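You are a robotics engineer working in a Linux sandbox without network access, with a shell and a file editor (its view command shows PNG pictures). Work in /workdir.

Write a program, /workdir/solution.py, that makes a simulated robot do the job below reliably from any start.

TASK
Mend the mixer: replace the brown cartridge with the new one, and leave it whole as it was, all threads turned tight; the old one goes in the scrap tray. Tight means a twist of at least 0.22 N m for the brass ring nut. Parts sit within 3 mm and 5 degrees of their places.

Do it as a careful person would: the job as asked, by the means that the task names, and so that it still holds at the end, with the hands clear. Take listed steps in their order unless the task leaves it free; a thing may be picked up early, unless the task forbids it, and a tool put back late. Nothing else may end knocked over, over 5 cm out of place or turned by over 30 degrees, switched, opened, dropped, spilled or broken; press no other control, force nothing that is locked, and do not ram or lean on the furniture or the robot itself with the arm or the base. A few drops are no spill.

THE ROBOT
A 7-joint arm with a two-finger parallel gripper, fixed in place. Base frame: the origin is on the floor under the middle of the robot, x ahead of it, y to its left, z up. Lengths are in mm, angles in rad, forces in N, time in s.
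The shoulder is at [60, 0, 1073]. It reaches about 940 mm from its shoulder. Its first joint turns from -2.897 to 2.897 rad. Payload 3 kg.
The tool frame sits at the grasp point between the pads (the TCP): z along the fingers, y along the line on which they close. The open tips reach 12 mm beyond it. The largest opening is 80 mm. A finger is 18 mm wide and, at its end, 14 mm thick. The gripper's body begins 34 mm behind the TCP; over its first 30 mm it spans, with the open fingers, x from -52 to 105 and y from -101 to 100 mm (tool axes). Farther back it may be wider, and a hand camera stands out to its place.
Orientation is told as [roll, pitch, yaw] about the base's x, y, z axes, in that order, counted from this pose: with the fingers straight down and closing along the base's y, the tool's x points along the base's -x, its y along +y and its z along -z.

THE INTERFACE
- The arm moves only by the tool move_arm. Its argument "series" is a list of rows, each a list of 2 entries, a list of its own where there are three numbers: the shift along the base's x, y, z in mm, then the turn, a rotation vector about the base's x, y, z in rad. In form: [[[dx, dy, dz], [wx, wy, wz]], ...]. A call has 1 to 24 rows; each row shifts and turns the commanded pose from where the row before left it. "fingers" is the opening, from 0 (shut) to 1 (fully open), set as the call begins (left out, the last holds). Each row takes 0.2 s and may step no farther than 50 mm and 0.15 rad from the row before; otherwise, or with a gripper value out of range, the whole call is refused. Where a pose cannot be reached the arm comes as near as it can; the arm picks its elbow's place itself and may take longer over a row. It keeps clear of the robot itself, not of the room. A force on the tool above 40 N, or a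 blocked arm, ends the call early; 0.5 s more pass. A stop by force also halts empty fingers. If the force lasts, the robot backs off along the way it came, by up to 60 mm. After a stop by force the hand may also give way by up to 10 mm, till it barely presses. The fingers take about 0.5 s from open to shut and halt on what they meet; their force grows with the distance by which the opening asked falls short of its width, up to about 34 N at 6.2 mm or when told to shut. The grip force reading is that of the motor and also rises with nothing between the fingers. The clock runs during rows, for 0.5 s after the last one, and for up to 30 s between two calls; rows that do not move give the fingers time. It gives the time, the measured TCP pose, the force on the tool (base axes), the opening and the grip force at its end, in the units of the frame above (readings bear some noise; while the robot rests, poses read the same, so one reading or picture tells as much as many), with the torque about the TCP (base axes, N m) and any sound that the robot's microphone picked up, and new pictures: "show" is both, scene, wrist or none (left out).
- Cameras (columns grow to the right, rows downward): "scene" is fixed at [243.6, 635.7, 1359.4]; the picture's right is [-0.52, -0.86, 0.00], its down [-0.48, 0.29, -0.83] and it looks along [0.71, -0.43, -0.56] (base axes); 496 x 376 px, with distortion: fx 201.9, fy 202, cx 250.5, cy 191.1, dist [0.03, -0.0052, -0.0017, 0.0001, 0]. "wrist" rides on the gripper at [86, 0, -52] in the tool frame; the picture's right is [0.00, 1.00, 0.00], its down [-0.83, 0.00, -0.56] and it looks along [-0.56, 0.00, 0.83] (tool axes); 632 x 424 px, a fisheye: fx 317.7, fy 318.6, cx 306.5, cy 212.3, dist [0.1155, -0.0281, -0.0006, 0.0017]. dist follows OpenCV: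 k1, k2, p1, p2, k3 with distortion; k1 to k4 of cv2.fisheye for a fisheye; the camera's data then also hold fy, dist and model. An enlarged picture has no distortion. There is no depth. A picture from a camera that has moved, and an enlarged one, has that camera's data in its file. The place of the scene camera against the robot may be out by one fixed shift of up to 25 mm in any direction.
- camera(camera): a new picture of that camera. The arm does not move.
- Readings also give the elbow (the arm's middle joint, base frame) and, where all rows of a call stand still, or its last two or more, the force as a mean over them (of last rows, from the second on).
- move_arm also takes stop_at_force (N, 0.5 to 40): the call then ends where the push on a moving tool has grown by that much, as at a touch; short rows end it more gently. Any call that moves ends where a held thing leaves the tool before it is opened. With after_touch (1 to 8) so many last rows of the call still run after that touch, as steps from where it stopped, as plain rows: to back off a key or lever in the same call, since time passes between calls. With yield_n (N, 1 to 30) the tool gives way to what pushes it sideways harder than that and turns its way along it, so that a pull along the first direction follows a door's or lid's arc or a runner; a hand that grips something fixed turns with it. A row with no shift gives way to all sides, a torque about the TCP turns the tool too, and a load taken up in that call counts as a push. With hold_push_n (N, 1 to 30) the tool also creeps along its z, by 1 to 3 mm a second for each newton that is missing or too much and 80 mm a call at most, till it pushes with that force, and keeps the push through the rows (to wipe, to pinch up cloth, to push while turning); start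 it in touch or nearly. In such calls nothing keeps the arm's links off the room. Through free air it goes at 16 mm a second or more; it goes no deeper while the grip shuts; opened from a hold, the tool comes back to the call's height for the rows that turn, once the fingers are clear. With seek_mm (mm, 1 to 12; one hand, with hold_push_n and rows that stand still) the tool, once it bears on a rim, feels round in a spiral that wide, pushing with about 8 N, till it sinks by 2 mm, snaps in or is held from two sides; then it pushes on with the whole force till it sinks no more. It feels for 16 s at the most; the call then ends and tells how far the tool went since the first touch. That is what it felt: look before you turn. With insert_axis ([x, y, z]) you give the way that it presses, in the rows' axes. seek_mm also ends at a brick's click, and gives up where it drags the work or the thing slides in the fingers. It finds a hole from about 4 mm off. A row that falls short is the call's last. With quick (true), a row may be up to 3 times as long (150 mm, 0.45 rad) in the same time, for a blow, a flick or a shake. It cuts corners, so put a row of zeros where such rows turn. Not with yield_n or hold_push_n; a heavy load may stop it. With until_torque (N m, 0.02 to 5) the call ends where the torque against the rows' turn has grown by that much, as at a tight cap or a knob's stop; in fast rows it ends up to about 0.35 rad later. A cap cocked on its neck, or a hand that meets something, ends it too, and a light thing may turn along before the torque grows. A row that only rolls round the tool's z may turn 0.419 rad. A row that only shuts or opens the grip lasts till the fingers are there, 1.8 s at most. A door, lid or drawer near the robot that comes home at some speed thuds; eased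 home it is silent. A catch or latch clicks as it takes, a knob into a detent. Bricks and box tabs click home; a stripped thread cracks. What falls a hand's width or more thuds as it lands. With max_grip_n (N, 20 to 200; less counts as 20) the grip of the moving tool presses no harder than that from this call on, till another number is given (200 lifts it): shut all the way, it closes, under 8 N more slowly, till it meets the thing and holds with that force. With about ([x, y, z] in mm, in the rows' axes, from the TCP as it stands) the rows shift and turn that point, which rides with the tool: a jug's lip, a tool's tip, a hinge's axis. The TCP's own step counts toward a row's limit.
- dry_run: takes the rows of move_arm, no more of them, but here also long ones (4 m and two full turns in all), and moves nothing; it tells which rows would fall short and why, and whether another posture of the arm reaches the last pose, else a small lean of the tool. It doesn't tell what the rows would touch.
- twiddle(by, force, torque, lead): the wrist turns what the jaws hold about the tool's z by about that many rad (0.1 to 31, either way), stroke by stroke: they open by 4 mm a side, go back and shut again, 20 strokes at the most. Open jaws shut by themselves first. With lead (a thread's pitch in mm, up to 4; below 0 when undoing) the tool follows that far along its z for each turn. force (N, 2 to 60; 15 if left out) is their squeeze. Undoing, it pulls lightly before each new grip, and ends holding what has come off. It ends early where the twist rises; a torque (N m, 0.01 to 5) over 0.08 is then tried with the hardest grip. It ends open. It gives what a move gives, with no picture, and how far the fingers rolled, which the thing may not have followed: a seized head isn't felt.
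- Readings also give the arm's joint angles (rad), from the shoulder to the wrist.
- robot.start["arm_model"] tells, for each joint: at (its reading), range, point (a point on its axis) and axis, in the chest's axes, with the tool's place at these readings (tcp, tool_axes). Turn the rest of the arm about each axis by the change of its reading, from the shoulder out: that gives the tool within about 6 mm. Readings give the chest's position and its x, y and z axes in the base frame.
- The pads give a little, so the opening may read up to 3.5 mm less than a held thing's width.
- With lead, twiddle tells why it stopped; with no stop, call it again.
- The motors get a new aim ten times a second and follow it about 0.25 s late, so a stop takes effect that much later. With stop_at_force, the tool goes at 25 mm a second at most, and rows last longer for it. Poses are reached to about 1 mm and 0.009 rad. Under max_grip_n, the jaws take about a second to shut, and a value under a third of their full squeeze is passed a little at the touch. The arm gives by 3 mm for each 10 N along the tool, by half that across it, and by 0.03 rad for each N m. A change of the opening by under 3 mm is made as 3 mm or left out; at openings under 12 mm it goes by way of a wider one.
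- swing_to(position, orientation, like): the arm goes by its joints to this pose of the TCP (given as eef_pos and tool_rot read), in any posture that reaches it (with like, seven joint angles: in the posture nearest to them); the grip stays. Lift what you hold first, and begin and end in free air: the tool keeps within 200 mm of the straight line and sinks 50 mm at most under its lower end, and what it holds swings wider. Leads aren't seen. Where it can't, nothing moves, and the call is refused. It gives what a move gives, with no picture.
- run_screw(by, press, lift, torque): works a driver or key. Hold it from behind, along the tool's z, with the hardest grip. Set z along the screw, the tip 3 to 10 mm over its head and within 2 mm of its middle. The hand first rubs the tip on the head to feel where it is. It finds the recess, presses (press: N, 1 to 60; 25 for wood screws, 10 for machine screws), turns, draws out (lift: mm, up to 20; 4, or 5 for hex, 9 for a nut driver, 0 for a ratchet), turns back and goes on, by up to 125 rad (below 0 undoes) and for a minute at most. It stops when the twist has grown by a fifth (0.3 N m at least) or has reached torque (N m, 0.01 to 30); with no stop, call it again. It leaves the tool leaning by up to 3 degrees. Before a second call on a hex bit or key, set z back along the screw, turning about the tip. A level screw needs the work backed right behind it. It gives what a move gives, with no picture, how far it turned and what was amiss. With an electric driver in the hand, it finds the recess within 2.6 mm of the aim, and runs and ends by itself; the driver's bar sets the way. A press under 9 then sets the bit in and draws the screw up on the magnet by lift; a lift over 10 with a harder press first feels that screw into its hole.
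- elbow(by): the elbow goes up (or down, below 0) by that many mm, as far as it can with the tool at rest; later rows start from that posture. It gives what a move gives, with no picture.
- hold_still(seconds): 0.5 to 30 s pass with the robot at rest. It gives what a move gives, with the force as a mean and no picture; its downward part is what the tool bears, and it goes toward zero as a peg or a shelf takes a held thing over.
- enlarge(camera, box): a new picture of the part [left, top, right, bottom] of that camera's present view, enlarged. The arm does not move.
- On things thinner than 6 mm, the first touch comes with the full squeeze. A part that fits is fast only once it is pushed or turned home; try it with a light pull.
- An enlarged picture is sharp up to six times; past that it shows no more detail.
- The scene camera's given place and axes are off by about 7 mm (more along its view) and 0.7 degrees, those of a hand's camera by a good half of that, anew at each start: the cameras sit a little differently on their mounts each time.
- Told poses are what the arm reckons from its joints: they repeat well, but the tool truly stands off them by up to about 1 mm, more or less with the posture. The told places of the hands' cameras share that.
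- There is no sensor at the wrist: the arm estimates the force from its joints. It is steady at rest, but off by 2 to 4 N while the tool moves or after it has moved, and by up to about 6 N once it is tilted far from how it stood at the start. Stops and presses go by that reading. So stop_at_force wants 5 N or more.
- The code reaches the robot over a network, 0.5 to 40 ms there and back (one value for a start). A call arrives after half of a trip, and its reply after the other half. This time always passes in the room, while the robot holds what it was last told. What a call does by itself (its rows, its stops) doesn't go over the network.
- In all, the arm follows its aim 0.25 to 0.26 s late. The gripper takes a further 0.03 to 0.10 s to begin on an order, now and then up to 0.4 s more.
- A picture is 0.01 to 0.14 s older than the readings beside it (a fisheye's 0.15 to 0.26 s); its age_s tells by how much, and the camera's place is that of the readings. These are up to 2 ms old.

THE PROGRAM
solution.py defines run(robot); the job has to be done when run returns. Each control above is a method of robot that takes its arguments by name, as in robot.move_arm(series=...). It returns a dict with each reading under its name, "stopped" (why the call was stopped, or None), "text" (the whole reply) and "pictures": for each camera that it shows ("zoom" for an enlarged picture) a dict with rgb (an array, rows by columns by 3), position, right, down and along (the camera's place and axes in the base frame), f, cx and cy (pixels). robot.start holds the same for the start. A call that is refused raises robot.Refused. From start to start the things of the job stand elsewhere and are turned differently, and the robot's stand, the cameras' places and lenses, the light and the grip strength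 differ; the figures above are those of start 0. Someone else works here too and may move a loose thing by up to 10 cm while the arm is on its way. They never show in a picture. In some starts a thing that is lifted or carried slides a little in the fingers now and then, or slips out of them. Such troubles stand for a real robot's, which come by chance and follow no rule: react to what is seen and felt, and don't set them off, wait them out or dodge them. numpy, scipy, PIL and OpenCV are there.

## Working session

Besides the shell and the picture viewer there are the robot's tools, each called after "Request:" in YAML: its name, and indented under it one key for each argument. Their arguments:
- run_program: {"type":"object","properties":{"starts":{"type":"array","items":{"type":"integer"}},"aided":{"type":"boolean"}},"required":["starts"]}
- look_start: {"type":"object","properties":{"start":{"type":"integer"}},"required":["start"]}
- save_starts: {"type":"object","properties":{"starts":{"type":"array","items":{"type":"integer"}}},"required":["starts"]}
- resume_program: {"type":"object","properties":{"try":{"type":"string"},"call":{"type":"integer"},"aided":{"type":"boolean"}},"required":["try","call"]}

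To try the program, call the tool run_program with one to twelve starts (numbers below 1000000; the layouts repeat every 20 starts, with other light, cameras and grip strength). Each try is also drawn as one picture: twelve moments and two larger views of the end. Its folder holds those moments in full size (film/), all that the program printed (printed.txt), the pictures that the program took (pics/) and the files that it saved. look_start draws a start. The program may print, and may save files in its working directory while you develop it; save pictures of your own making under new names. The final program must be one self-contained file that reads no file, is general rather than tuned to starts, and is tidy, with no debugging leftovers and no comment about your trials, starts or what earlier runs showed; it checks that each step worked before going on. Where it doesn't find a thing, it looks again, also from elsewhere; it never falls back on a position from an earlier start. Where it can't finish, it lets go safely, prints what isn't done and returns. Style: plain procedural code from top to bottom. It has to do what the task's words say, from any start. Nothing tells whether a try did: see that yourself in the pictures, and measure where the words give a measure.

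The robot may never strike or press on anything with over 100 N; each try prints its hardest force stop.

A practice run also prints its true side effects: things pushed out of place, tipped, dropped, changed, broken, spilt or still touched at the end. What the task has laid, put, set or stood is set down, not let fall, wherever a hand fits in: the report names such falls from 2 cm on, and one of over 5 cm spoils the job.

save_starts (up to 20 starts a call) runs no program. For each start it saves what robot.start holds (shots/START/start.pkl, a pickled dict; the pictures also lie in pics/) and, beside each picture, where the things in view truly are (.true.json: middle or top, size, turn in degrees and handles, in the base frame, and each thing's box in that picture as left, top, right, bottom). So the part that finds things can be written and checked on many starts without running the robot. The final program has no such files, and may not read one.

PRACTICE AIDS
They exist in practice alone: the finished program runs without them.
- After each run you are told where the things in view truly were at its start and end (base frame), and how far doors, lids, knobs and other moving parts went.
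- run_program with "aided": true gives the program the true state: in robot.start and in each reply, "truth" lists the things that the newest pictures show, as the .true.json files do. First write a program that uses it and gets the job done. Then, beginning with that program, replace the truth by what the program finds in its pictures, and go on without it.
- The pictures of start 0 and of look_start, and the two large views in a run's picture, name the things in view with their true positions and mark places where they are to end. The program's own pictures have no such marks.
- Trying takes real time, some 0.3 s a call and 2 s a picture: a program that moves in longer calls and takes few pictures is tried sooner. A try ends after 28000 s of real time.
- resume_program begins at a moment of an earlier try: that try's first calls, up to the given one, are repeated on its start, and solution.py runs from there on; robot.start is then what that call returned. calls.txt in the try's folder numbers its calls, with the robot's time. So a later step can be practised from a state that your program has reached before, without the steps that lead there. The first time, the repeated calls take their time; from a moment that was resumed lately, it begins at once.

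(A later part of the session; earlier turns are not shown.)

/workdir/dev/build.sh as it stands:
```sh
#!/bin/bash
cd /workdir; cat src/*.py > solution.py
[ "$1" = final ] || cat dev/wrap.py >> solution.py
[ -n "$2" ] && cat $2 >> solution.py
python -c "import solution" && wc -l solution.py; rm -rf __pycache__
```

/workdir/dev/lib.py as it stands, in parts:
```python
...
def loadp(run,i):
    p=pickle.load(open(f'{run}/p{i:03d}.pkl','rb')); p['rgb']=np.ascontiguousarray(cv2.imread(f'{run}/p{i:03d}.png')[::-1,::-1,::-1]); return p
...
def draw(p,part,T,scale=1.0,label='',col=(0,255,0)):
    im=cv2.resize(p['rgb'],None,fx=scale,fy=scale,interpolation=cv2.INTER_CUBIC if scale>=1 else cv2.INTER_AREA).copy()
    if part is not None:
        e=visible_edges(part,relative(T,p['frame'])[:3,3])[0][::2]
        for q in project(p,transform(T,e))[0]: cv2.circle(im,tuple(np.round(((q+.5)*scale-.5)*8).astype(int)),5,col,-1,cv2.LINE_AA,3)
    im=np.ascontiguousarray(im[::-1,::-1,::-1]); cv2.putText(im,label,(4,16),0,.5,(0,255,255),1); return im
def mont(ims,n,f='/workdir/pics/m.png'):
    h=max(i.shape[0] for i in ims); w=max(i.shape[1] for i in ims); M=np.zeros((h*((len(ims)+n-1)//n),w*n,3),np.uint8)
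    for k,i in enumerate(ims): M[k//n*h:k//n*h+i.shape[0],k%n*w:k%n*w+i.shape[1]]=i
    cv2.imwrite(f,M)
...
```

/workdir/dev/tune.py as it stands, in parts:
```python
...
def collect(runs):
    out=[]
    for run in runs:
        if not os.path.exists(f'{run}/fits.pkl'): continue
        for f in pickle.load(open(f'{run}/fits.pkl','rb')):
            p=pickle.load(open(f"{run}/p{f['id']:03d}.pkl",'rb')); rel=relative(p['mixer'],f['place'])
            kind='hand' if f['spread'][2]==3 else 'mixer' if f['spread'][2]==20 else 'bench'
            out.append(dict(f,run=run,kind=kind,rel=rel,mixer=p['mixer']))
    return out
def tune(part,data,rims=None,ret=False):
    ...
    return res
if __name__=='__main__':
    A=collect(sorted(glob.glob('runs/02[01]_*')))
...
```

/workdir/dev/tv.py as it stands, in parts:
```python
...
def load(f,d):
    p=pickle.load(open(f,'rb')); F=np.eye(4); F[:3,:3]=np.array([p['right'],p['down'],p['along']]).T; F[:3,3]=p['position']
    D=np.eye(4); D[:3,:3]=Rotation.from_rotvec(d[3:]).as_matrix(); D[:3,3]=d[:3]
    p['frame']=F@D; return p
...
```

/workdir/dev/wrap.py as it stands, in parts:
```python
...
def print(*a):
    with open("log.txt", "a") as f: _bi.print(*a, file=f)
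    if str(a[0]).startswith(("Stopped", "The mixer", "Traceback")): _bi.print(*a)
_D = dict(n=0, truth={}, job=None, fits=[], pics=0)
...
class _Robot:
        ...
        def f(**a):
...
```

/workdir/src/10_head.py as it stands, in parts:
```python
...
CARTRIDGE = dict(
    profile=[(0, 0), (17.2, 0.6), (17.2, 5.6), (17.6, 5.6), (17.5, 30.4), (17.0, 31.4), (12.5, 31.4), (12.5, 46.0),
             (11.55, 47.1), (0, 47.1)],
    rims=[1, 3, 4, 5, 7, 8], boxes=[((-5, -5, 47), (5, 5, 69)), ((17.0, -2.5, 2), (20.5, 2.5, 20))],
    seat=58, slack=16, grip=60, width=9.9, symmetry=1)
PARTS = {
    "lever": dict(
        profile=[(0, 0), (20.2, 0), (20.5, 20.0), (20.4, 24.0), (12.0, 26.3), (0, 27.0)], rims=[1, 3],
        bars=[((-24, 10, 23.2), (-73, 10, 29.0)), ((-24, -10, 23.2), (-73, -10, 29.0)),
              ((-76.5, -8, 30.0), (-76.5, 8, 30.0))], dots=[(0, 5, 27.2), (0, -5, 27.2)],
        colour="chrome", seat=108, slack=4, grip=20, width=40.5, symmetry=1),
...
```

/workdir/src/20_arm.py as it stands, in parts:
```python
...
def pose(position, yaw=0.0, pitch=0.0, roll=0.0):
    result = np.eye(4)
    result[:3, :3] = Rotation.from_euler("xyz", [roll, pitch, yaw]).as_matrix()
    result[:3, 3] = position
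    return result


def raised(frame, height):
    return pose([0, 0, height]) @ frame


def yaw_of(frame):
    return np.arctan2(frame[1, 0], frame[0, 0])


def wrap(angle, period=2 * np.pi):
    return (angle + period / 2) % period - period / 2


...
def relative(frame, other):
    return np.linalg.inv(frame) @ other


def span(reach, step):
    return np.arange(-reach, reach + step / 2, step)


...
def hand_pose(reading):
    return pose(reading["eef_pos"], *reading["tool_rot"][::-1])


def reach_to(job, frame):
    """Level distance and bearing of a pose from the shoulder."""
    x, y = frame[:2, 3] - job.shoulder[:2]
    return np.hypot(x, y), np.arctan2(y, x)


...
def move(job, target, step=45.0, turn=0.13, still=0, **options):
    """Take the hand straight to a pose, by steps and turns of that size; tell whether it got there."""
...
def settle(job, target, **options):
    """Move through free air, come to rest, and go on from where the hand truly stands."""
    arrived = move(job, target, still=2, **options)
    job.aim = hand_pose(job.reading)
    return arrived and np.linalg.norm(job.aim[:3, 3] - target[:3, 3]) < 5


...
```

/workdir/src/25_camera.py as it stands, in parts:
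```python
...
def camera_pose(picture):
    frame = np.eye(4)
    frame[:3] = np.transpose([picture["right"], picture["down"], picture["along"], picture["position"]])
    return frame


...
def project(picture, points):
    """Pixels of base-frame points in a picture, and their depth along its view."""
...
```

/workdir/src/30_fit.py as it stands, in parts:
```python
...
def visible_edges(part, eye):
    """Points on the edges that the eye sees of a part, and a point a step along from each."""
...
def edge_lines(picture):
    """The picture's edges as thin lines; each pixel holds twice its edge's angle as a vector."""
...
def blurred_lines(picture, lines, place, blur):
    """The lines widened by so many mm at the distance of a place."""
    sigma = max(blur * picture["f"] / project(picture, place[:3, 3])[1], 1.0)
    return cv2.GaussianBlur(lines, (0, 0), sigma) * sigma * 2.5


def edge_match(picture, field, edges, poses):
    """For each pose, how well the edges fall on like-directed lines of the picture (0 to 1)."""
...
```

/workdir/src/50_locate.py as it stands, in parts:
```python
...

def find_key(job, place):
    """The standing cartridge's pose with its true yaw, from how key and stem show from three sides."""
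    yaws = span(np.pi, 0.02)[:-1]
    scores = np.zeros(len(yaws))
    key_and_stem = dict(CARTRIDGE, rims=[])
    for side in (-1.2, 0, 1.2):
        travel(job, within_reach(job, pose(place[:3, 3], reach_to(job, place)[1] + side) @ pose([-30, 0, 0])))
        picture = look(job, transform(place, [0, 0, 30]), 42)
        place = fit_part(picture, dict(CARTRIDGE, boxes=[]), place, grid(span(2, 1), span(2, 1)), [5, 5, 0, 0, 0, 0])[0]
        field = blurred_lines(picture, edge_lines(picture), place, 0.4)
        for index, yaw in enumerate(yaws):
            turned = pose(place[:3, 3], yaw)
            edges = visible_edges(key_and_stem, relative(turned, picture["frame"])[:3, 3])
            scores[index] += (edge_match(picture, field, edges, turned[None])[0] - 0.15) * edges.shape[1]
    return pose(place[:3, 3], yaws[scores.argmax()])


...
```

```bash
cd /workdir && for s in 022_start27 023_start30 023_start32 023_start39 023_start29 023_start35 023_start36; do echo "## $s"; grep -v "^      #" runs/$s/log.txt | grep -E "^=====|pose_in_hand|lower_into|search_for|grip\(.*False|None TRUE|None \[" | grep -v "take_off(\|put_on(\|scrap(\|survey(\|find_mixer\|map_bench" | awk '/^=====/{if(n>2)printf "%s",b; b=$0"\n"; n=0; next}{b=b substr($0,1,175)"\n"; n++; if($0~/search_for|False/)n+=3}END{if(n>2)printf "%s",b}'; done
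```

```text
## 022_start27
===== put_on new cartridge
  pose_in_hand(new cartridge, -1.57) -> <[0.3, 0.5, -60.4] [0.2, 0.0, -90.0]> TRUE [-0.7, -0.1, 105.0] yaw 0 tilt 0 [#155 cpu 0.6]
  pose_in_hand(new cartridge, -1.57) -> <[0.4, 0.3, -60.4] [0.1, 0.0, -90.0]> TRUE [-0.7, -0.1, 104.0] yaw 0 tilt 0 [#161 cpu 0.4]
  pose_in_hand(new cartridge, -1.57) -> <[0.3, 0.4, -60.6] [0.1, 0.1, -90.0]> TRUE [-0.7, -0.1, 105.0] yaw 0 tilt 0 [#167 cpu 0.6]
  lower_into_place(new cartridge, -1.57) -> 858.53 [#170 cpu 1.7]
## 023_start30
===== put_on new cartridge
  pose_in_hand(new cartridge, -1.57) -> <[0.8, -0.4, -59.7] [0.1, -0.0, -90.0]> TRUE [0.8, 0.2, 105.1] yaw -90 tilt 0 [#154 cpu 0.5]
  pose_in_hand(new cartridge, -1.57) -> <[0.8, -0.3, -59.7] [0.1, 0.1, -90.0]> TRUE [-0.2, 0.2, 105.1] yaw -90 tilt 0 [#160 cpu 0.7]
  pose_in_hand(new cartridge, -1.57) -> <[0.2, -0.3, -59.8] [-0.2, 0.1, -90.0]> TRUE [-0.2, 0.2, 106.1] yaw -90 tilt 0 [#166 cpu 0.6]
  pose_in_hand(new cartridge, -1.57) -> <[0.6, -0.1, -59.7] [0.0, 0.0, -90.0]> TRUE [-0.2, -0.8, 106.1] yaw -90 tilt 0 [#172 cpu 0.7]
  pose_in_hand(new cartridge, -1.57) -> <[0.6, -0.4, -59.4] [-0.1, -0.0, -90.0]> TRUE [-0.2, -0.8, 105.1] yaw -90 tilt 0 [#178 cpu 0.6]
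  pose_in_hand(new cartridge, -1.57) -> <[0.3, -0.3, -59.6] [-0.1, 0.1, -90.0]> TRUE [-1.2, 0.2, 106.1] yaw -90 tilt 0 [#184 cpu 0.5]
  pose_in_hand(new cartridge, -1.57) -> <[0.4, -0.3, -59.4] [0.2, -0.0, -90.0]> TRUE [-0.2, 0.2, 105.1] yaw -90 tilt 0 [#190 cpu 0.5]
  pose_in_hand(new cartridge, -1.57) -> <[0.6, -0.5, -59.4] [-0.1, -0.0, -90.0]> TRUE [-0.2, 0.2, 106.1] yaw -90 tilt 0 [#196 cpu 0.6]
  lower_into_place(new cartridge, -1.57) -> None [#199 cpu 4.7]
  pose_in_hand(new cartridge, -1.57) -> <[0.7, -0.2, -58.8] [0.3, -0.0, -90.0]> TRUE [-80.6, 319.7, 106.1] yaw 180 tilt 0 [#202 cpu 0.6]
  pose_in_hand(new cartridge, 1.57) -> <[1.4, 0.2, -60.2] [-0.4, 0.1, 90.0]> TRUE [0.3, -1.3, 105.1] yaw -0 tilt 0 [#224 cpu 0.7]
  lower_into_place(new cartridge, 1.57) -> 858.06 [#227 cpu 0.7]
## 023_start32
===== scrap old cartridge
  tray_in(.) -> None [#128 cpu 0.0]
  tray_in(.) -> None [#130 cpu 0.0]
  tray_in(.) -> None [#132 cpu 0.0]
  pose_in_hand(old cartridge, 0.00) -> <[0.3, -0.5, -59.6] [-0.2, -0.7, 0.0]> TRUE [-41.8, -62.9, 219.6] yaw -0 tilt 0 [#135 cpu 0.6]
  tray_in(.) -> None [#142 cpu 0.0]
  tray_in(.) -> None [#144 cpu 0.0]
===== put_on new cartridge
  pose_in_hand(new cartridge, -1.57) -> <[1.5, 0.2, -60.0] [0.3, 0.1, -90.0]> TRUE [-0.8, 0.0, 104.6] yaw -0 tilt 0 [#166 cpu 0.5]
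  pose_in_hand(new cartridge, -1.57) -> <[1.2, 0.1, -60.0] [0.2, 0.2, -90.0]> TRUE [0.2, 1.0, 104.6] yaw -0 tilt 0 [#172 cpu 0.6]
  pose_in_hand(new cartridge, -1.57) -> <[1.4, 0.1, -60.0] [0.3, 0.2, -90.0]> TRUE [0.2, 0.0, 104.6] yaw -0 tilt 0 [#178 cpu 0.5]
  lower_into_place(new cartridge, -1.57) -> 858.44 [#181 cpu 1.7]
## 023_start39
===== put_on ring
  pose_in_hand(ring, -0.39) -> <[-0.0, -0.2, -13.8] [0.4, -0.2, -22.6]> TRUE [0.1, 0.2, 151.4] yaw 22 tilt 0 [#260 cpu 0.6]
  pose_in_hand(ring, -0.39) -> <[-0.1, -0.2, -16.4] [0.3, -0.5, -22.5]> TRUE [-0.6, -0.5, 148.4] yaw 22 tilt 0 [#266 cpu 0.7]
  lower_into_place(ring, -0.39) -> 848.03 [#269 cpu 1.3]
## 023_start29
===== put_on dome
  grip(dome, <[-160.6, 420.6, 19.0] [0.0, 0.0, 0.0]>) -> False [#295 cpu 0.0]
  pick_up(dome) -> None [#297 cpu 0.0]
  inspect(dome, <[-160.6, 420.6, 0.0] [0.0, 0.0, 0.0]>) -> None TRUE [-91.9, 431.6, 0.4] yaw 0 tilt 0 [#300 cpu 0.2]
  search_for(dome) -> <[-91.5, 431.1, 0.0] [0.0, 0.0, 0.0]> [#305 cpu 0.7]
  pose_in_hand(dome, 0.00) -> <[0.3, -0.2, -18.3] [-0.1, 0.0, -0.0]> TRUE [-0.4, -0.3, 146.4] yaw 23 tilt 1 [#313 cpu 0.6]
  lower_into_place(dome, 0.00) -> 831.86 [#316 cpu 0.6]
## 023_start35
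===== put_on new cartridge
  grip(new cartridge, <[-108.3, -48.7, 60.0] [0.0, 0.0, 99.0]>) -> False [#150 cpu 0.0]
  pick_up(new cartridge) -> None [#152 cpu 3.8]
  inspect(new cartridge, <[-108.2, -48.9, 0.0] [0.0, 0.0, -0.0]>) -> None TRUE [-109.3, -132.1, 0.6] yaw 97 tilt 0 [#155 cpu 0.1]
  search_for(new cartridge) -> <[-109.0, -130.6, 0.0] [0.0, 0.0, -0.0]> [#160 cpu 0.8]
  pose_in_hand(new cartridge, 0.00) -> <[0.7, 0.4, -59.9] [-0.0, -0.6, 0.0]> TRUE [-0.7, -1.9, 105.6] yaw 1 tilt 0 [#174 cpu 0.5]
  lower_into_place(new cartridge, 0.00) -> 857.28 [#177 cpu 0.5]
===== put_on lever
  pose_in_hand(lever, 0.00) -> <[-0.1, 0.0, -20.6] [0.0, 0.3, 1.8]> TRUE [0.1, -0.4, 145.6] yaw 1 tilt 0 [#366 cpu 0.9]
  pose_in_hand(lever, 0.00) -> <[0.0, 0.3, -20.7] [0.1, 0.7, 1.8]> TRUE [0.1, -0.4, 144.6] yaw 1 tilt 1 [#372 cpu 0.8]
  lower_into_place(lever, 0.00) -> 868.09 [#375 cpu 1.8]
## 023_start36
===== put_on dome
  grip(dome, <[-20.2, 379.9, 19.0] [0.0, 0.0, 0.0]>) -> False [#293 cpu 0.0]
  pick_up(dome) -> None [#295 cpu 0.0]
  inspect(dome, <[-20.2, 379.9, 0.0] [0.0, 0.0, 0.0]>) -> None TRUE [11.2, 460.7, 0.5] yaw -1 tilt 0 [#298 cpu 0.1]
  search_for(dome) -> <[11.1, 460.6, 0.0] [0.0, 0.0, 0.0]> [#303 cpu 0.8]
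  pose_in_hand(dome, 0.00) -> <[-0.8, 0.1, -19.0] [-0.1, -0.1, 0.0]> TRUE [-1.7, -0.4, 145.5] yaw -1 tilt 0 [#311 cpu 0.5]
  lower_into_place(dome, 0.00) -> 832.50 [#314 cpu 0.5]
```

```bash
cd /workdir && cat > dev/x_probe.py <<'E'

def _run(robot):
    start = robot.start
    job = SimpleNamespace(robot=robot, reading=start, aim=hand_pose(start), heard="", slipped_at=None,
        shoulder=np.add(start["chest position"], start["arm_model"]["point"][0]), mixer=pose([479, 267, 740], np.pi / 4))
    _D["job"] = job
    spot = job.mixer @ pose([-60, 330, 0])
    b = reach_to(job, spot)[1]
    _bi.print(start["arm_model"])
    for head in (np.pi / 2,):
        base = pose(spot[:3, 3], b + head)
        settle(job, raised(base, 200), fingers=0.6)
        for deg, roll in ((0, 0), (35, 0), (45, 0), (55, 0), (65, 0), (75, 0), (-20, 0), (-30, 0), (-40, 0), (-50, 0), (0, 20), (0, 30), (0, -30)):
            hand = base @ pose([0, 0, 0], 0, np.radians(deg), np.radians(roll))
            ok = settle(job, raised(hand, 110))
            if deg in (0, 55):
                p = robot.camera(camera="scene")["pictures"]["scene"]
                px = project(dict(p, frame=camera_pose(p), model=None), job.aim[:3, 3] + [0, 0, 50])[0]
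                z = robot.enlarge(camera="scene", box=[int(px[0] - 60), int(px[1] - 60), int(px[0] + 60), int(px[1] + 60)])
            t = move(job, raised(hand, 0), step=4, stop_at_force=6)
            _bi.print(deg, roll, ok, t, "h", round(job.reading["eef_pos"][2] - 740, 1), job.reading["force"], job.reading["torque"], job.reading["joint angles"])
            settle(job, raised(hand, 110))
E
dev/build.sh dev dev/x_probe.py
```

```text
1126 solution.py
```

Request:
run_program:
  starts: [22]
  aided: true

```text
start 22: the program ran to its end; ended at 120 s after 58 calls; force stops 0; side effects: none; picture: runs/024_start22/film.png
truly, at the start (base frame, mm): cartridge middle [326.0, 290.0, 774.0], turned 60.0 degrees; chrome dome middle [479.0, 267.0, 830.0], turned -45.0 degrees; chrome lever middle [459.0, 247.0, 864.0], turned -45.0 degrees; scrap tray top [503.0, 86.0, 744.0], turned -53.0 degrees
truly, at the end (base frame, mm): cartridge middle [326.0, 290.0, 774.0], turned 60.0 degrees; chrome dome middle [479.0, 267.0, 830.0], turned -45.0 degrees; chrome lever middle [459.0, 247.0, 864.0], turned -45.0 degrees; scrap tray top [503.0, 86.0, 744.0], turned -53.0 degrees; tap leaflet middle [637.0, 426.0, 873.0], turned -24.0 degrees
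{'at': [1.18857, -0.10786, 0.01833, 1.95442, 0.00262, 1.29503, 1.20934], 'range': [[-2.86234, 2.86234], [-1.72788, 1.72788], [-2.86234, 2.86234], [0.10472, 3.03687], [-2.86234, 2.86234], [-0.57596, 3.12414], [-3.64774, 2.07694]], 'point': [[60.0, 0.0, 0.0], [60.0, 0.0, 0.0], [47.3, -31.5, 314.2], [76.5, 45.1, 323.0], [216.1, 411.3, 297.8], [216.1, 411.3, 297.8], [247.5, 493.6, 190.8]], 'axis': [[0.0, 0.0, 1.0], [-0.9278, 0.3731, 0.0], [-0.0401, -0.0998, 0.9942], [-0.9344, 0.3561, -0.002], [0.3431, 0.8989, -0.2724], [-0.9342, 0.3568, 0.0006], [-0.0006, 0.0001, -1.0]], 'slides': [False, False, False, False, False, False, False], 'tcp': [247.4, 493.6, 90.8], 'tool_axes': [[-1.0, 0.0033, 0.0006], [0.0033, 1.0, 0.0001], [-0.0006, 0.0001, -1.0]]}
0 0 True False h 11.9 [-0.9, 0.5, 4.0] [-0.37, 0.1, -0.03] [1.285, 0.49, -0.012, 2.416, 0.024, 0.232, -1.585]
35 0 True False h 15.1 [-1.1, 1.3, 1.5] [-0.21, -0.03, -0.07] [1.641, 0.55, -0.239, 2.276, -0.881, 0.637, -0.614]
45 0 True False h 15.0 [-2.2, 0.7, 4.3] [-0.09, -0.04, -0.1] [1.686, 0.599, -0.218, 2.218, -0.953, 0.817, -0.506]
55 0 True False h 16.2 [-0.3, 1.1, 2.5] [-0.11, 0.1, -0.26] [1.733, 0.656, -0.201, 2.162, -1.002, 0.99, -0.429]
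65 0 True False h 27.4 [-2.7, 0.1, 3.2] [0.01, -0.16, -0.14] [1.777, 0.705, -0.187, 2.105, -1.021, 1.176, -0.398]
75 0 True False h 38.4 [-2.9, 2.5, 3.5] [-0.04, -0.05, -0.46] [1.826, 0.77, -0.183, 2.042, -1.037, 1.353, -0.37]
-20 0 True False h 14.2 [-1.7, -0.1, 3.7] [-0.04, -0.17, 0.17] [0.948, 0.513, 0.269, 2.356, 0.614, 0.386, -2.236]
-30 0 True False h 14.6 [-1.9, 1.1, -0.2] [-0.1, -0.05, 0.14] [0.831, 0.546, 0.332, 2.311, 0.756, 0.515, -2.416]
-40 0 True False h 22.5 [-1.5, 1.1, -0.9] [-0.09, -0.08, 0.11] [0.749, 0.565, 0.349, 2.269, 0.843, 0.679, -2.536]
-50 0 True False h 40.9 [-2.0, 2.3, -0.8] [-0.13, -0.11, 0.21] [0.674, 0.578, 0.356, 2.231, 0.892, 0.873, -2.602]
0 20 True False h 24.1 [-1.0, 0.3, -0.1] [-0.06, -0.11, 0.01] [1.117, 0.541, 0.141, 2.171, -0.11, 0.784, -1.496]
0 30 True False h 29.4 [-1.9, 0.1, -0.1] [-0.1, -0.21, -0.03] [1.11, 0.609, 0.157, 2.025, -0.103, 1.04, -1.501]
0 -30 True False h 29.3 [1.0, 3.3, 2.0] [-0.54, 0.02, 0.15] [1.283, 0.572, -0.016, 2.625, -0.012, -0.571, -1.552]
```

```bash
cd /workdir && cat > dev/t1.py <<'E'
exec(open('/workdir/dev/tune.py').read().split("if __name__")[0])
A=collect(['runs/023_start28'])
ims=[draw(loadp('runs/022_start20',218),None,None,.75,'nut'),draw(loadp('runs/022_start24',298),None,None,.75,'dome'),draw(loadp('runs/022_start24',295),None,None,.75,'dome')]
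ims+=[draw(loadp(f['run'],f['id']),None,None,.75,f['name']) for f in A if f['name']=='ring' and f['kind']!='mixer'][:2]
ims+=[draw(loadp(f['run'],f['id']),PARTS['lever'],f['place'],.75,f['name']) for f in A if f['name']=='lever' and f['kind']=='bench'][:1]
mont(ims,3)
E
python dev/t1.py; grep -rh -A6 "dry_run" runs/*/printed.txt | head -20
```

```text
(no output)
```

View /workdir/pics/m.png

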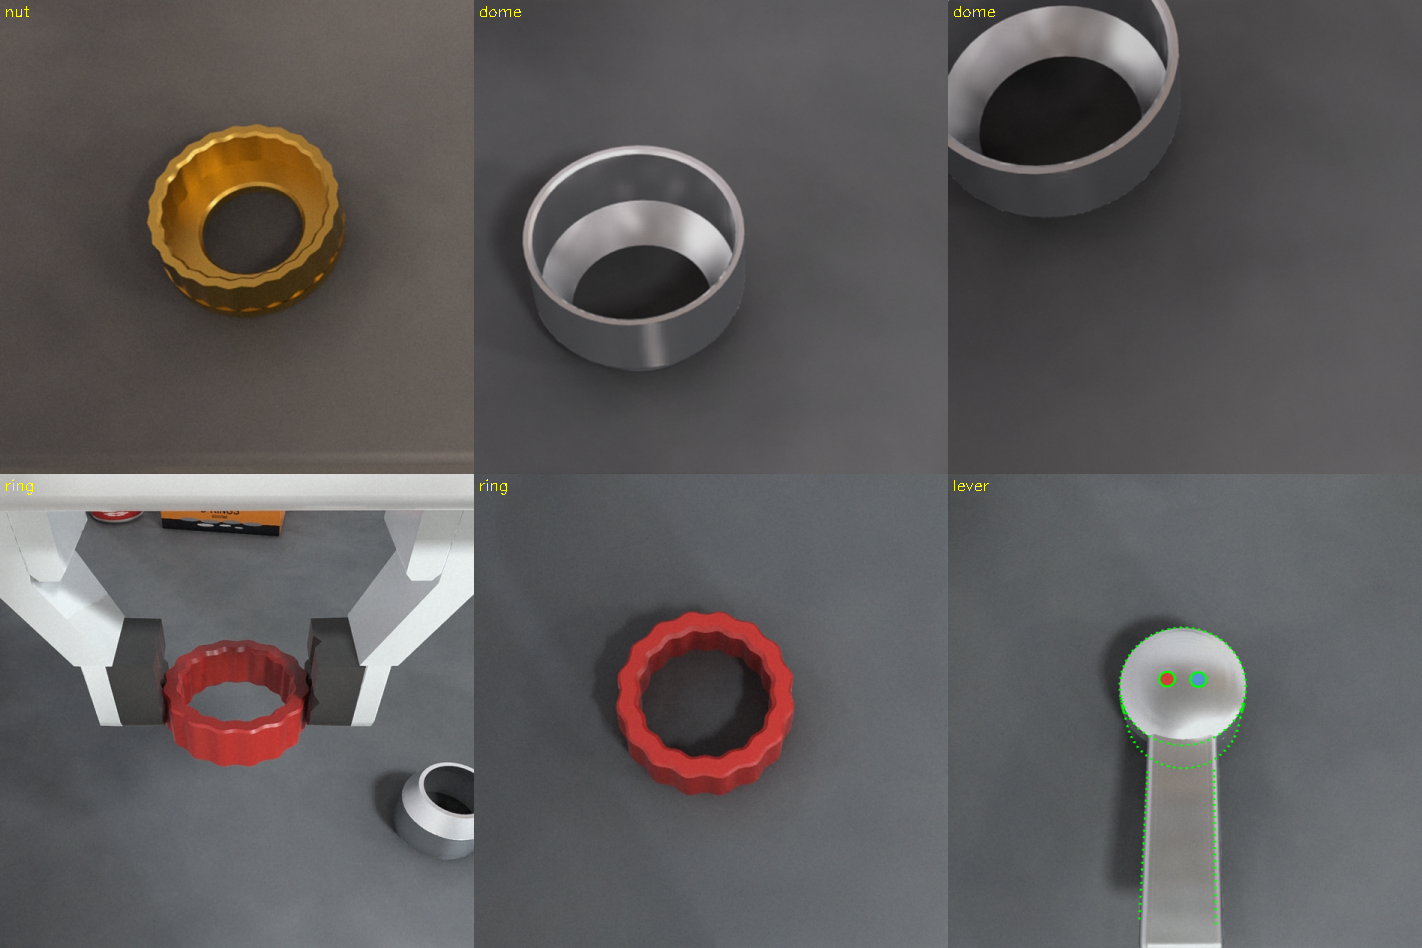

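```bash
cd /workdir && cat > dev/key.py <<'E'
exec(open('/workdir/dev/tune.py').read().split("if __name__")[0])
import re
def cases(pat):
    for run in sorted(sum((glob.glob(a) for a in pat),[])):
        F=pickle.load(open(f'{run}/fits.pkl','rb')); L=[l for l in open(f'{run}/log.txt') if 'find_key(' in l]
        K=[f for f in F if list(f['spread'])==[5,5,0,0,0,0]]
        for i,l in enumerate(L):
            m=re.search(r'yaw (-?\d+) tilt',l)
            if m: yield run,K[3*i:3*i+3],float(m.group(1))
def score(run,K):
    yaws=span(np.pi,0.02)[:-1]; S=[]
    for f in K:
        p=loadp(run,f['id']); field=blurred_lines(p,edge_lines(p),f['place'],0.4); s=[]
        for yaw in yaws:
            T=p['mixer']@pose(relative(p['mixer'],f['place'])[:3,3],yaw); e=visible_edges(dict(CARTRIDGE,rims=[]),relative(T,p['frame'])[:3,3])
            s.append((edge_match(p,field,e,T[None])[0]-0.15)*e.shape[1])
        S.append(s)
    return yaws,np.array(S)
if __name__=='__main__':
  for run,K,true in cases(sys.argv[1:]):
    yaws,S=score(run,K); s=S.sum(0)
    four=[s[abs(wrap(yaws-np.radians(true+90*k)))<0.1].max() for k in range(4)]
    print(run[5:],K[0]['id'],'true',true,'found',np.degrees(yaws[s.argmax()]).round(1),np.round(four),'key vs view',[int(np.degrees(wrap(np.radians(true)+yaw_of(loadp(run,f['id'])['mixer'])-yaw_of(loadp(run,f['id'])['hand'])))) for f in K])
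E
python dev/key.py 'runs/02[23]_*'
cat > dev/t1.py <<'E'
exec(open('/workdir/dev/key.py').read().split("if __name__=='__main__':\n  for")[0])
ims=[]
for run,K,true in list(cases(['runs/023_start30']))[:1]:
    for f in K:
        p=loadp(run,f['id']); T=p['mixer']@pose(relative(p['mixer'],f['place'])[:3,3],np.radians(true)); ims.append(draw(p,dict(CARTRIDGE,rims=[]),T,.9,str(f['id'])))
mont(ims,3)
E
python dev/t1.py
```

```text
022_start20 149 true -40.0 found -36.8 [314. 293. 278. 271.] key vs view [33, -35, -103]
022_start20 165 true -44.0 found -40.2 [308. 270. 265. 273.] key vs view [29, -39, -108]
022_start21 142 true -55.0 found -56.2 [334. 280. 277. 281.] key vs view [11, -57, -126]
022_start22 142 true 105.0 found 105.3 [370. 274. 299. 307.] key vs view [171, 102, 33]
022_start23 143 true -162.0 found -162.8 [326. 274. 277. 262.] key vs view [-96, -164, 126]
022_start24 150 true -178.0 found -177.7 [385. 305. 333. 331.] key vs view [-124, 166, 98]
022_start25 142 true -40.0 found -41.3 [340. 297. 302. 299.] key vs view [23, -45, -114]
022_start26 142 true 73.0 found 75.5 [383. 344. 333. 344.] key vs view [130, 62, -6]
022_start27 143 true 59.0 found 59.5 [362. 307. 304. 344.] key vs view [141, 72, 4]
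023_start28 142 true 170.0 found 169.5 [371. 277. 296. 301.] key vs view [-116, 174, 106]
023_start29 142 true 27.0 found 24.0 [358. 339. 335. 352.] key vs view [98, 29, -39]
023_start30 142 true -6.0 found 88.1 [366. 366. 323. 325.] key vs view [45, -22, -91]
023_start30 211 true 180.0 found -180.0 [404. 323. 350. 363.] key vs view [-130, 160, 92]
023_start31 142 true 10.0 found 11.4 [337. 290. 273. 297.] key vs view [69, 0, -68]
023_start32 154 true -78.0 found -78.0 [331. 293. 283. 267.] key vs view [-2, -71, -140]
023_start33 145 true -91.0 found -92.9 [360. 348. 342. 297.] key vs view [-31, -100, -169]
023_start34 144 true 172.0 found 172.9 [365. 318. 309. 295.] key vs view [-89, -157, 132]
023_start35 142 true 98.0 found 98.5 [378. 313. 320. 315.] key vs view [-161, 129, 60]
023_start35 162 true 97.0 found 96.2 [383. 304. 304. 304.] key vs view [-155, 135, 66]
023_start36 157 true 137.0 found 137.4 [355. 297. 290. 288.] key vs view [-151, 140, 70]
023_start37 143 true 23.0 found 20.5 [336. 316. 312. 331.] key vs view [97, 28, -40]
023_start38 143 true -134.0 found -133.0 [352. 307. 299. 311.] key vs view [-69, -138, 152]
023_start39 142 true -175.0 found -175.4 [409. 329. 343. 318.] key vs view [-99, -168, 122]
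```

View /workdir/pics/m.png

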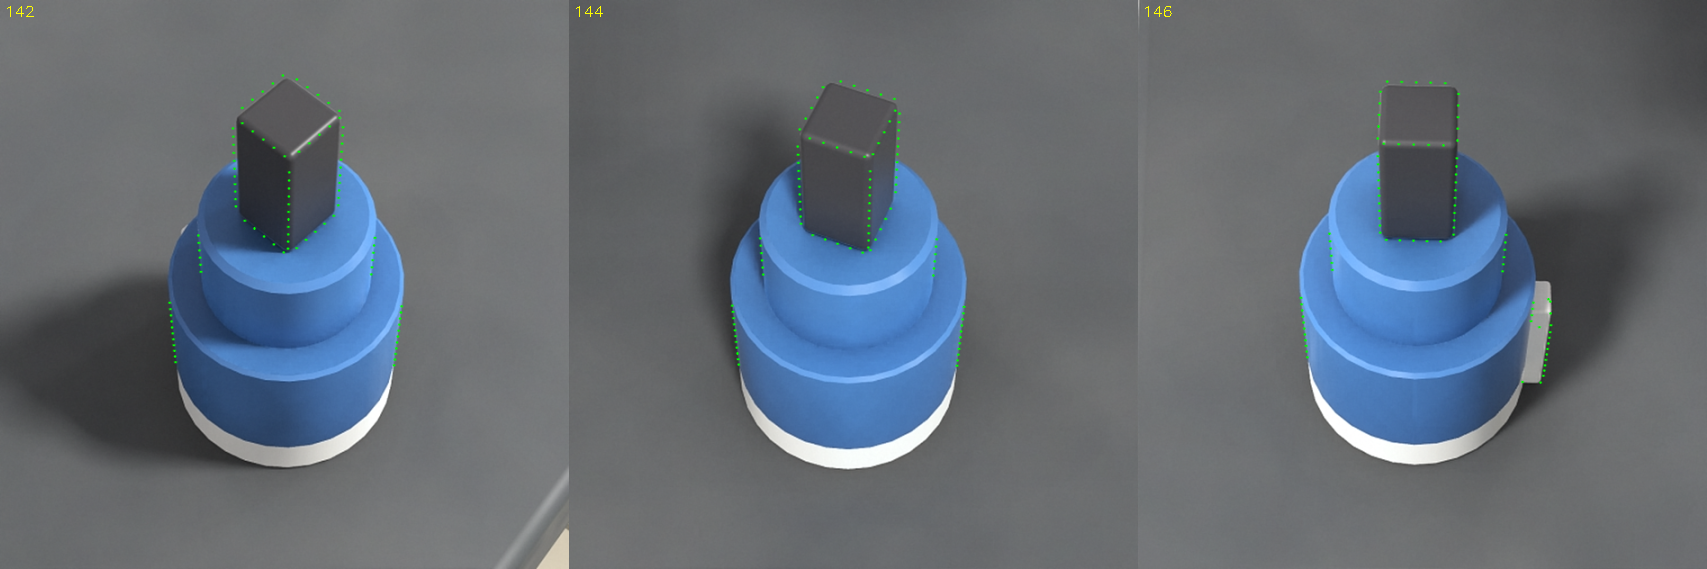

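```bash
cd /workdir && cat > dev/t1.py <<'E'
exec(open('/workdir/dev/key.py').read().split("if __name__=='__main__':\n  for")[0])
D=[]
for run,K,true in cases(['runs/02[23]_*']):
    for f in K:
        p=loadp(run,f['id']); T=p['mixer']@pose(relative(p['mixer'],f['place'])[:3,3],np.radians(true)); D.append((p,blurred_lines(p,edge_lines(p),T,0.25),T))
def sc(k,s):
    part=dict(CARTRIDGE,rims=[],boxes=[((-s[0],-s[0],s[1]),(s[0],s[0],s[2])),((k[4],-k[1],k[2]),(k[0],k[1],k[3]))]); tot=0
    for p,F,T in D:
        e=visible_edges(part,relative(T,p['frame'])[:3,3]); tot+=(edge_match(p,F,e,T[None])[0]-0.15)*e.shape[1]
    return tot/len(D)
x=np.array([20.5,2.5,2,23.5,17.5,4.8,47,68.5]); best=sc(x[:5],x[5:]); print(best)
for step in (1,.5,.25):
    for i in range(8):
        for d in (step,-step):
            while True:
                y=x.copy(); y[i]+=d*(.5 if i in(0,1,4,5) else 1); v=sc(y[:5],y[5:])
                if v>best: x,best=y,v
                else: break
    print(x,best)
E
time python dev/t1.py
```

```text
113.18821571235665
[20.   3.   2.  25.5 17.5  4.8 47.  68.5] 121.51140898123246
[20.   3.   1.5 25.5 17.5  4.8 47.  68.5] 121.8899362546122
[20.     2.875  1.5   25.5   17.375  4.8   47.    68.5  ] 123.07754591013882
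real	0m13.573s
user	0m12.991s
sys	0m0.827s
```

```bash
cd /workdir && cat > dev/x_probe.py <<'E'

def _run(robot):
    for rows in ([[[0,0,-250],[0,0,0]]], [[[0,0,-250],[0,0,0]],[[500,0,0],[0,0,0]]], [[[-150,0,-330],[0,0,0]],[[0,0,0],[0,1.0,0]]], [[[0,0,0],[0,0,-2.5]]]):
        r = robot.dry_run(series=rows)
        _bi.print({k: v for k, v in r.items() if k != "pictures"})
    r = robot.move_arm(series=[[[45,0,-20],[0,0,0]]]*14); _bi.print(r["stopped"], r["text"][:600])
E
dev/build.sh dev dev/x_probe.py
```

```text
1110 solution.py
```

Request:
run_program:
  starts: [0]
  aided: true

```text
start 0: the program ran to its end; ended at 3 s after 6 calls; force stops 0; side effects: none; picture: runs/025_start0/film.png
truly, at the start (base frame, mm): cartridge middle [513.0, 381.0, 774.0], turned -85.0 degrees; chrome dome middle [655.0, 373.0, 830.0], turned -45.0 degrees; chrome lever middle [636.0, 353.0, 864.0], turned -45.0 degrees; scrap tray top [664.0, 218.0, 744.0], turned -16.0 degrees
truly, at the end (base frame, mm): cartridge middle [513.0, 381.0, 774.0], turned -85.0 degrees; chrome dome middle [655.0, 373.0, 830.0], turned -45.0 degrees; chrome lever middle [636.0, 353.0, 864.0], turned -45.0 degrees; scrap tray top [664.0, 218.0, 744.0], turned -16.0 degrees; scrap tray middle [664.0, 218.0, 753.0], turned -16.0 degrees
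tretched; short by 93.0 mm and 0.0 rad; no clear posture reaches the last pose from here)', 'would fall short': 'row 2 (row 2: the arm is stretched; short by 93.0 mm and 0.0 rad; no clear posture reaches the last pose from here)', 'truth': [{'name': 'cartridge', 'centre': [513.0, 381.0, 774.0], 'size': [35.0, 38.0, 68.0], 'yaw': -85.0, 'tilt': 0, 'foot_top_z': [740.0, 808.0]}, {'name': 'chrome dome', 'centre': [655.0, 373.0, 830.0], 'size': [52.0, 52.0, 31.0], 'yaw': -45.0, 'tilt': 0, 'foot_top_z': [814.0, 845.0]}, {'name': 'chrome lever', 'centre': [636.0, 353.0, 864.0], 'size': [42.0, 98.0, 31.0], 'yaw': -45.0, 'tilt': 0, 'foot_top_z': [848.0, 879.0]}, {'name': 'scrap tray', 'top': [664.0, 218.0, 744.0], 'size': [124.0, 104.0], 'yaw': -16.0}]}
{'stopped': None, 'text': 'every row is in reach', 'every row is in reach': '', 'truth': [{'name': 'cartridge', 'centre': [513.0, 381.0, 774.0], 'size': [35.0, 38.0, 68.0], 'yaw': -85.0, 'tilt': 0, 'foot_top_z': [740.0, 808.0]}, {'name': 'chrome dome', 'centre': [655.0, 373.0, 830.0], 'size': [52.0, 52.0, 31.0], 'yaw': -45.0, 'tilt': 0, 'foot_top_z': [814.0, 845.0]}, {'name': 'chrome lever', 'centre': [636.0, 353.0, 864.0], 'size': [42.0, 98.0, 31.0], 'yaw': -45.0, 'tilt': 0, 'foot_top_z': [848.0, 879.0]}, {'name': 'scrap tray', 'top': [664.0, 218.0, 744.0], 'size': [124.0, 104.0], 'yaw': -16.0}]}
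{'stopped': None, 'text': 'every row is in reach', 'every row is in reach': '', 'truth': [{'name': 'cartridge', 'centre': [513.0, 381.0, 774.0], 'size': [35.0, 38.0, 68.0], 'yaw': -85.0, 'tilt': 0, 'foot_top_z': [740.0, 808.0]}, {'name': 'chrome dome', 'centre': [655.0, 373.0, 830.0], 'size': [52.0, 52.0, 31.0], 'yaw': -45.0, 'tilt': 0, 'foot_top_z': [814.0, 845.0]}, {'name': 'chrome lever', 'centre': [636.0, 353.0, 864.0], 'size': [42.0, 98.0, 31.0], 'yaw': -45.0, 'tilt': 0, 'foot_top_z': [848.0, 879.0]}, {'name': 'scrap tray', 'top': [664.0, 218.0, 744.0], 'size': [124.0, 104.0], 'yaw': -16.0}]}
None time: 3.2
eef_pos: [860.4, -85.7, 922.3]
tool_rot: [-0.002, 0.0, -0.002]
force: [0.3, 1.4, 1.8]
torque: [0.04, 0.03, 0.01]
opening: 79.9
gripper_force: 0.0
joint angles: [-0.106, 1.227, 0.003, 0.487, -0.003, 1.429, -0.103]
elbow: [382.9, -35.0, 1101.9]
out of reach, approached as far as the arm can: row 10 (row 10: the arm is stretched; short by 50.0 mm and 0.0 rad)
joints allow a turn about the tool's z of: [2.269, -3.491]
chest position: [-0.1, -0.0, 1072.9]
chest axes: [[1.0, 0.0, 0.0], [0.0, 1.0, 0.0], [0.0, 0.0, 1.0]]
```

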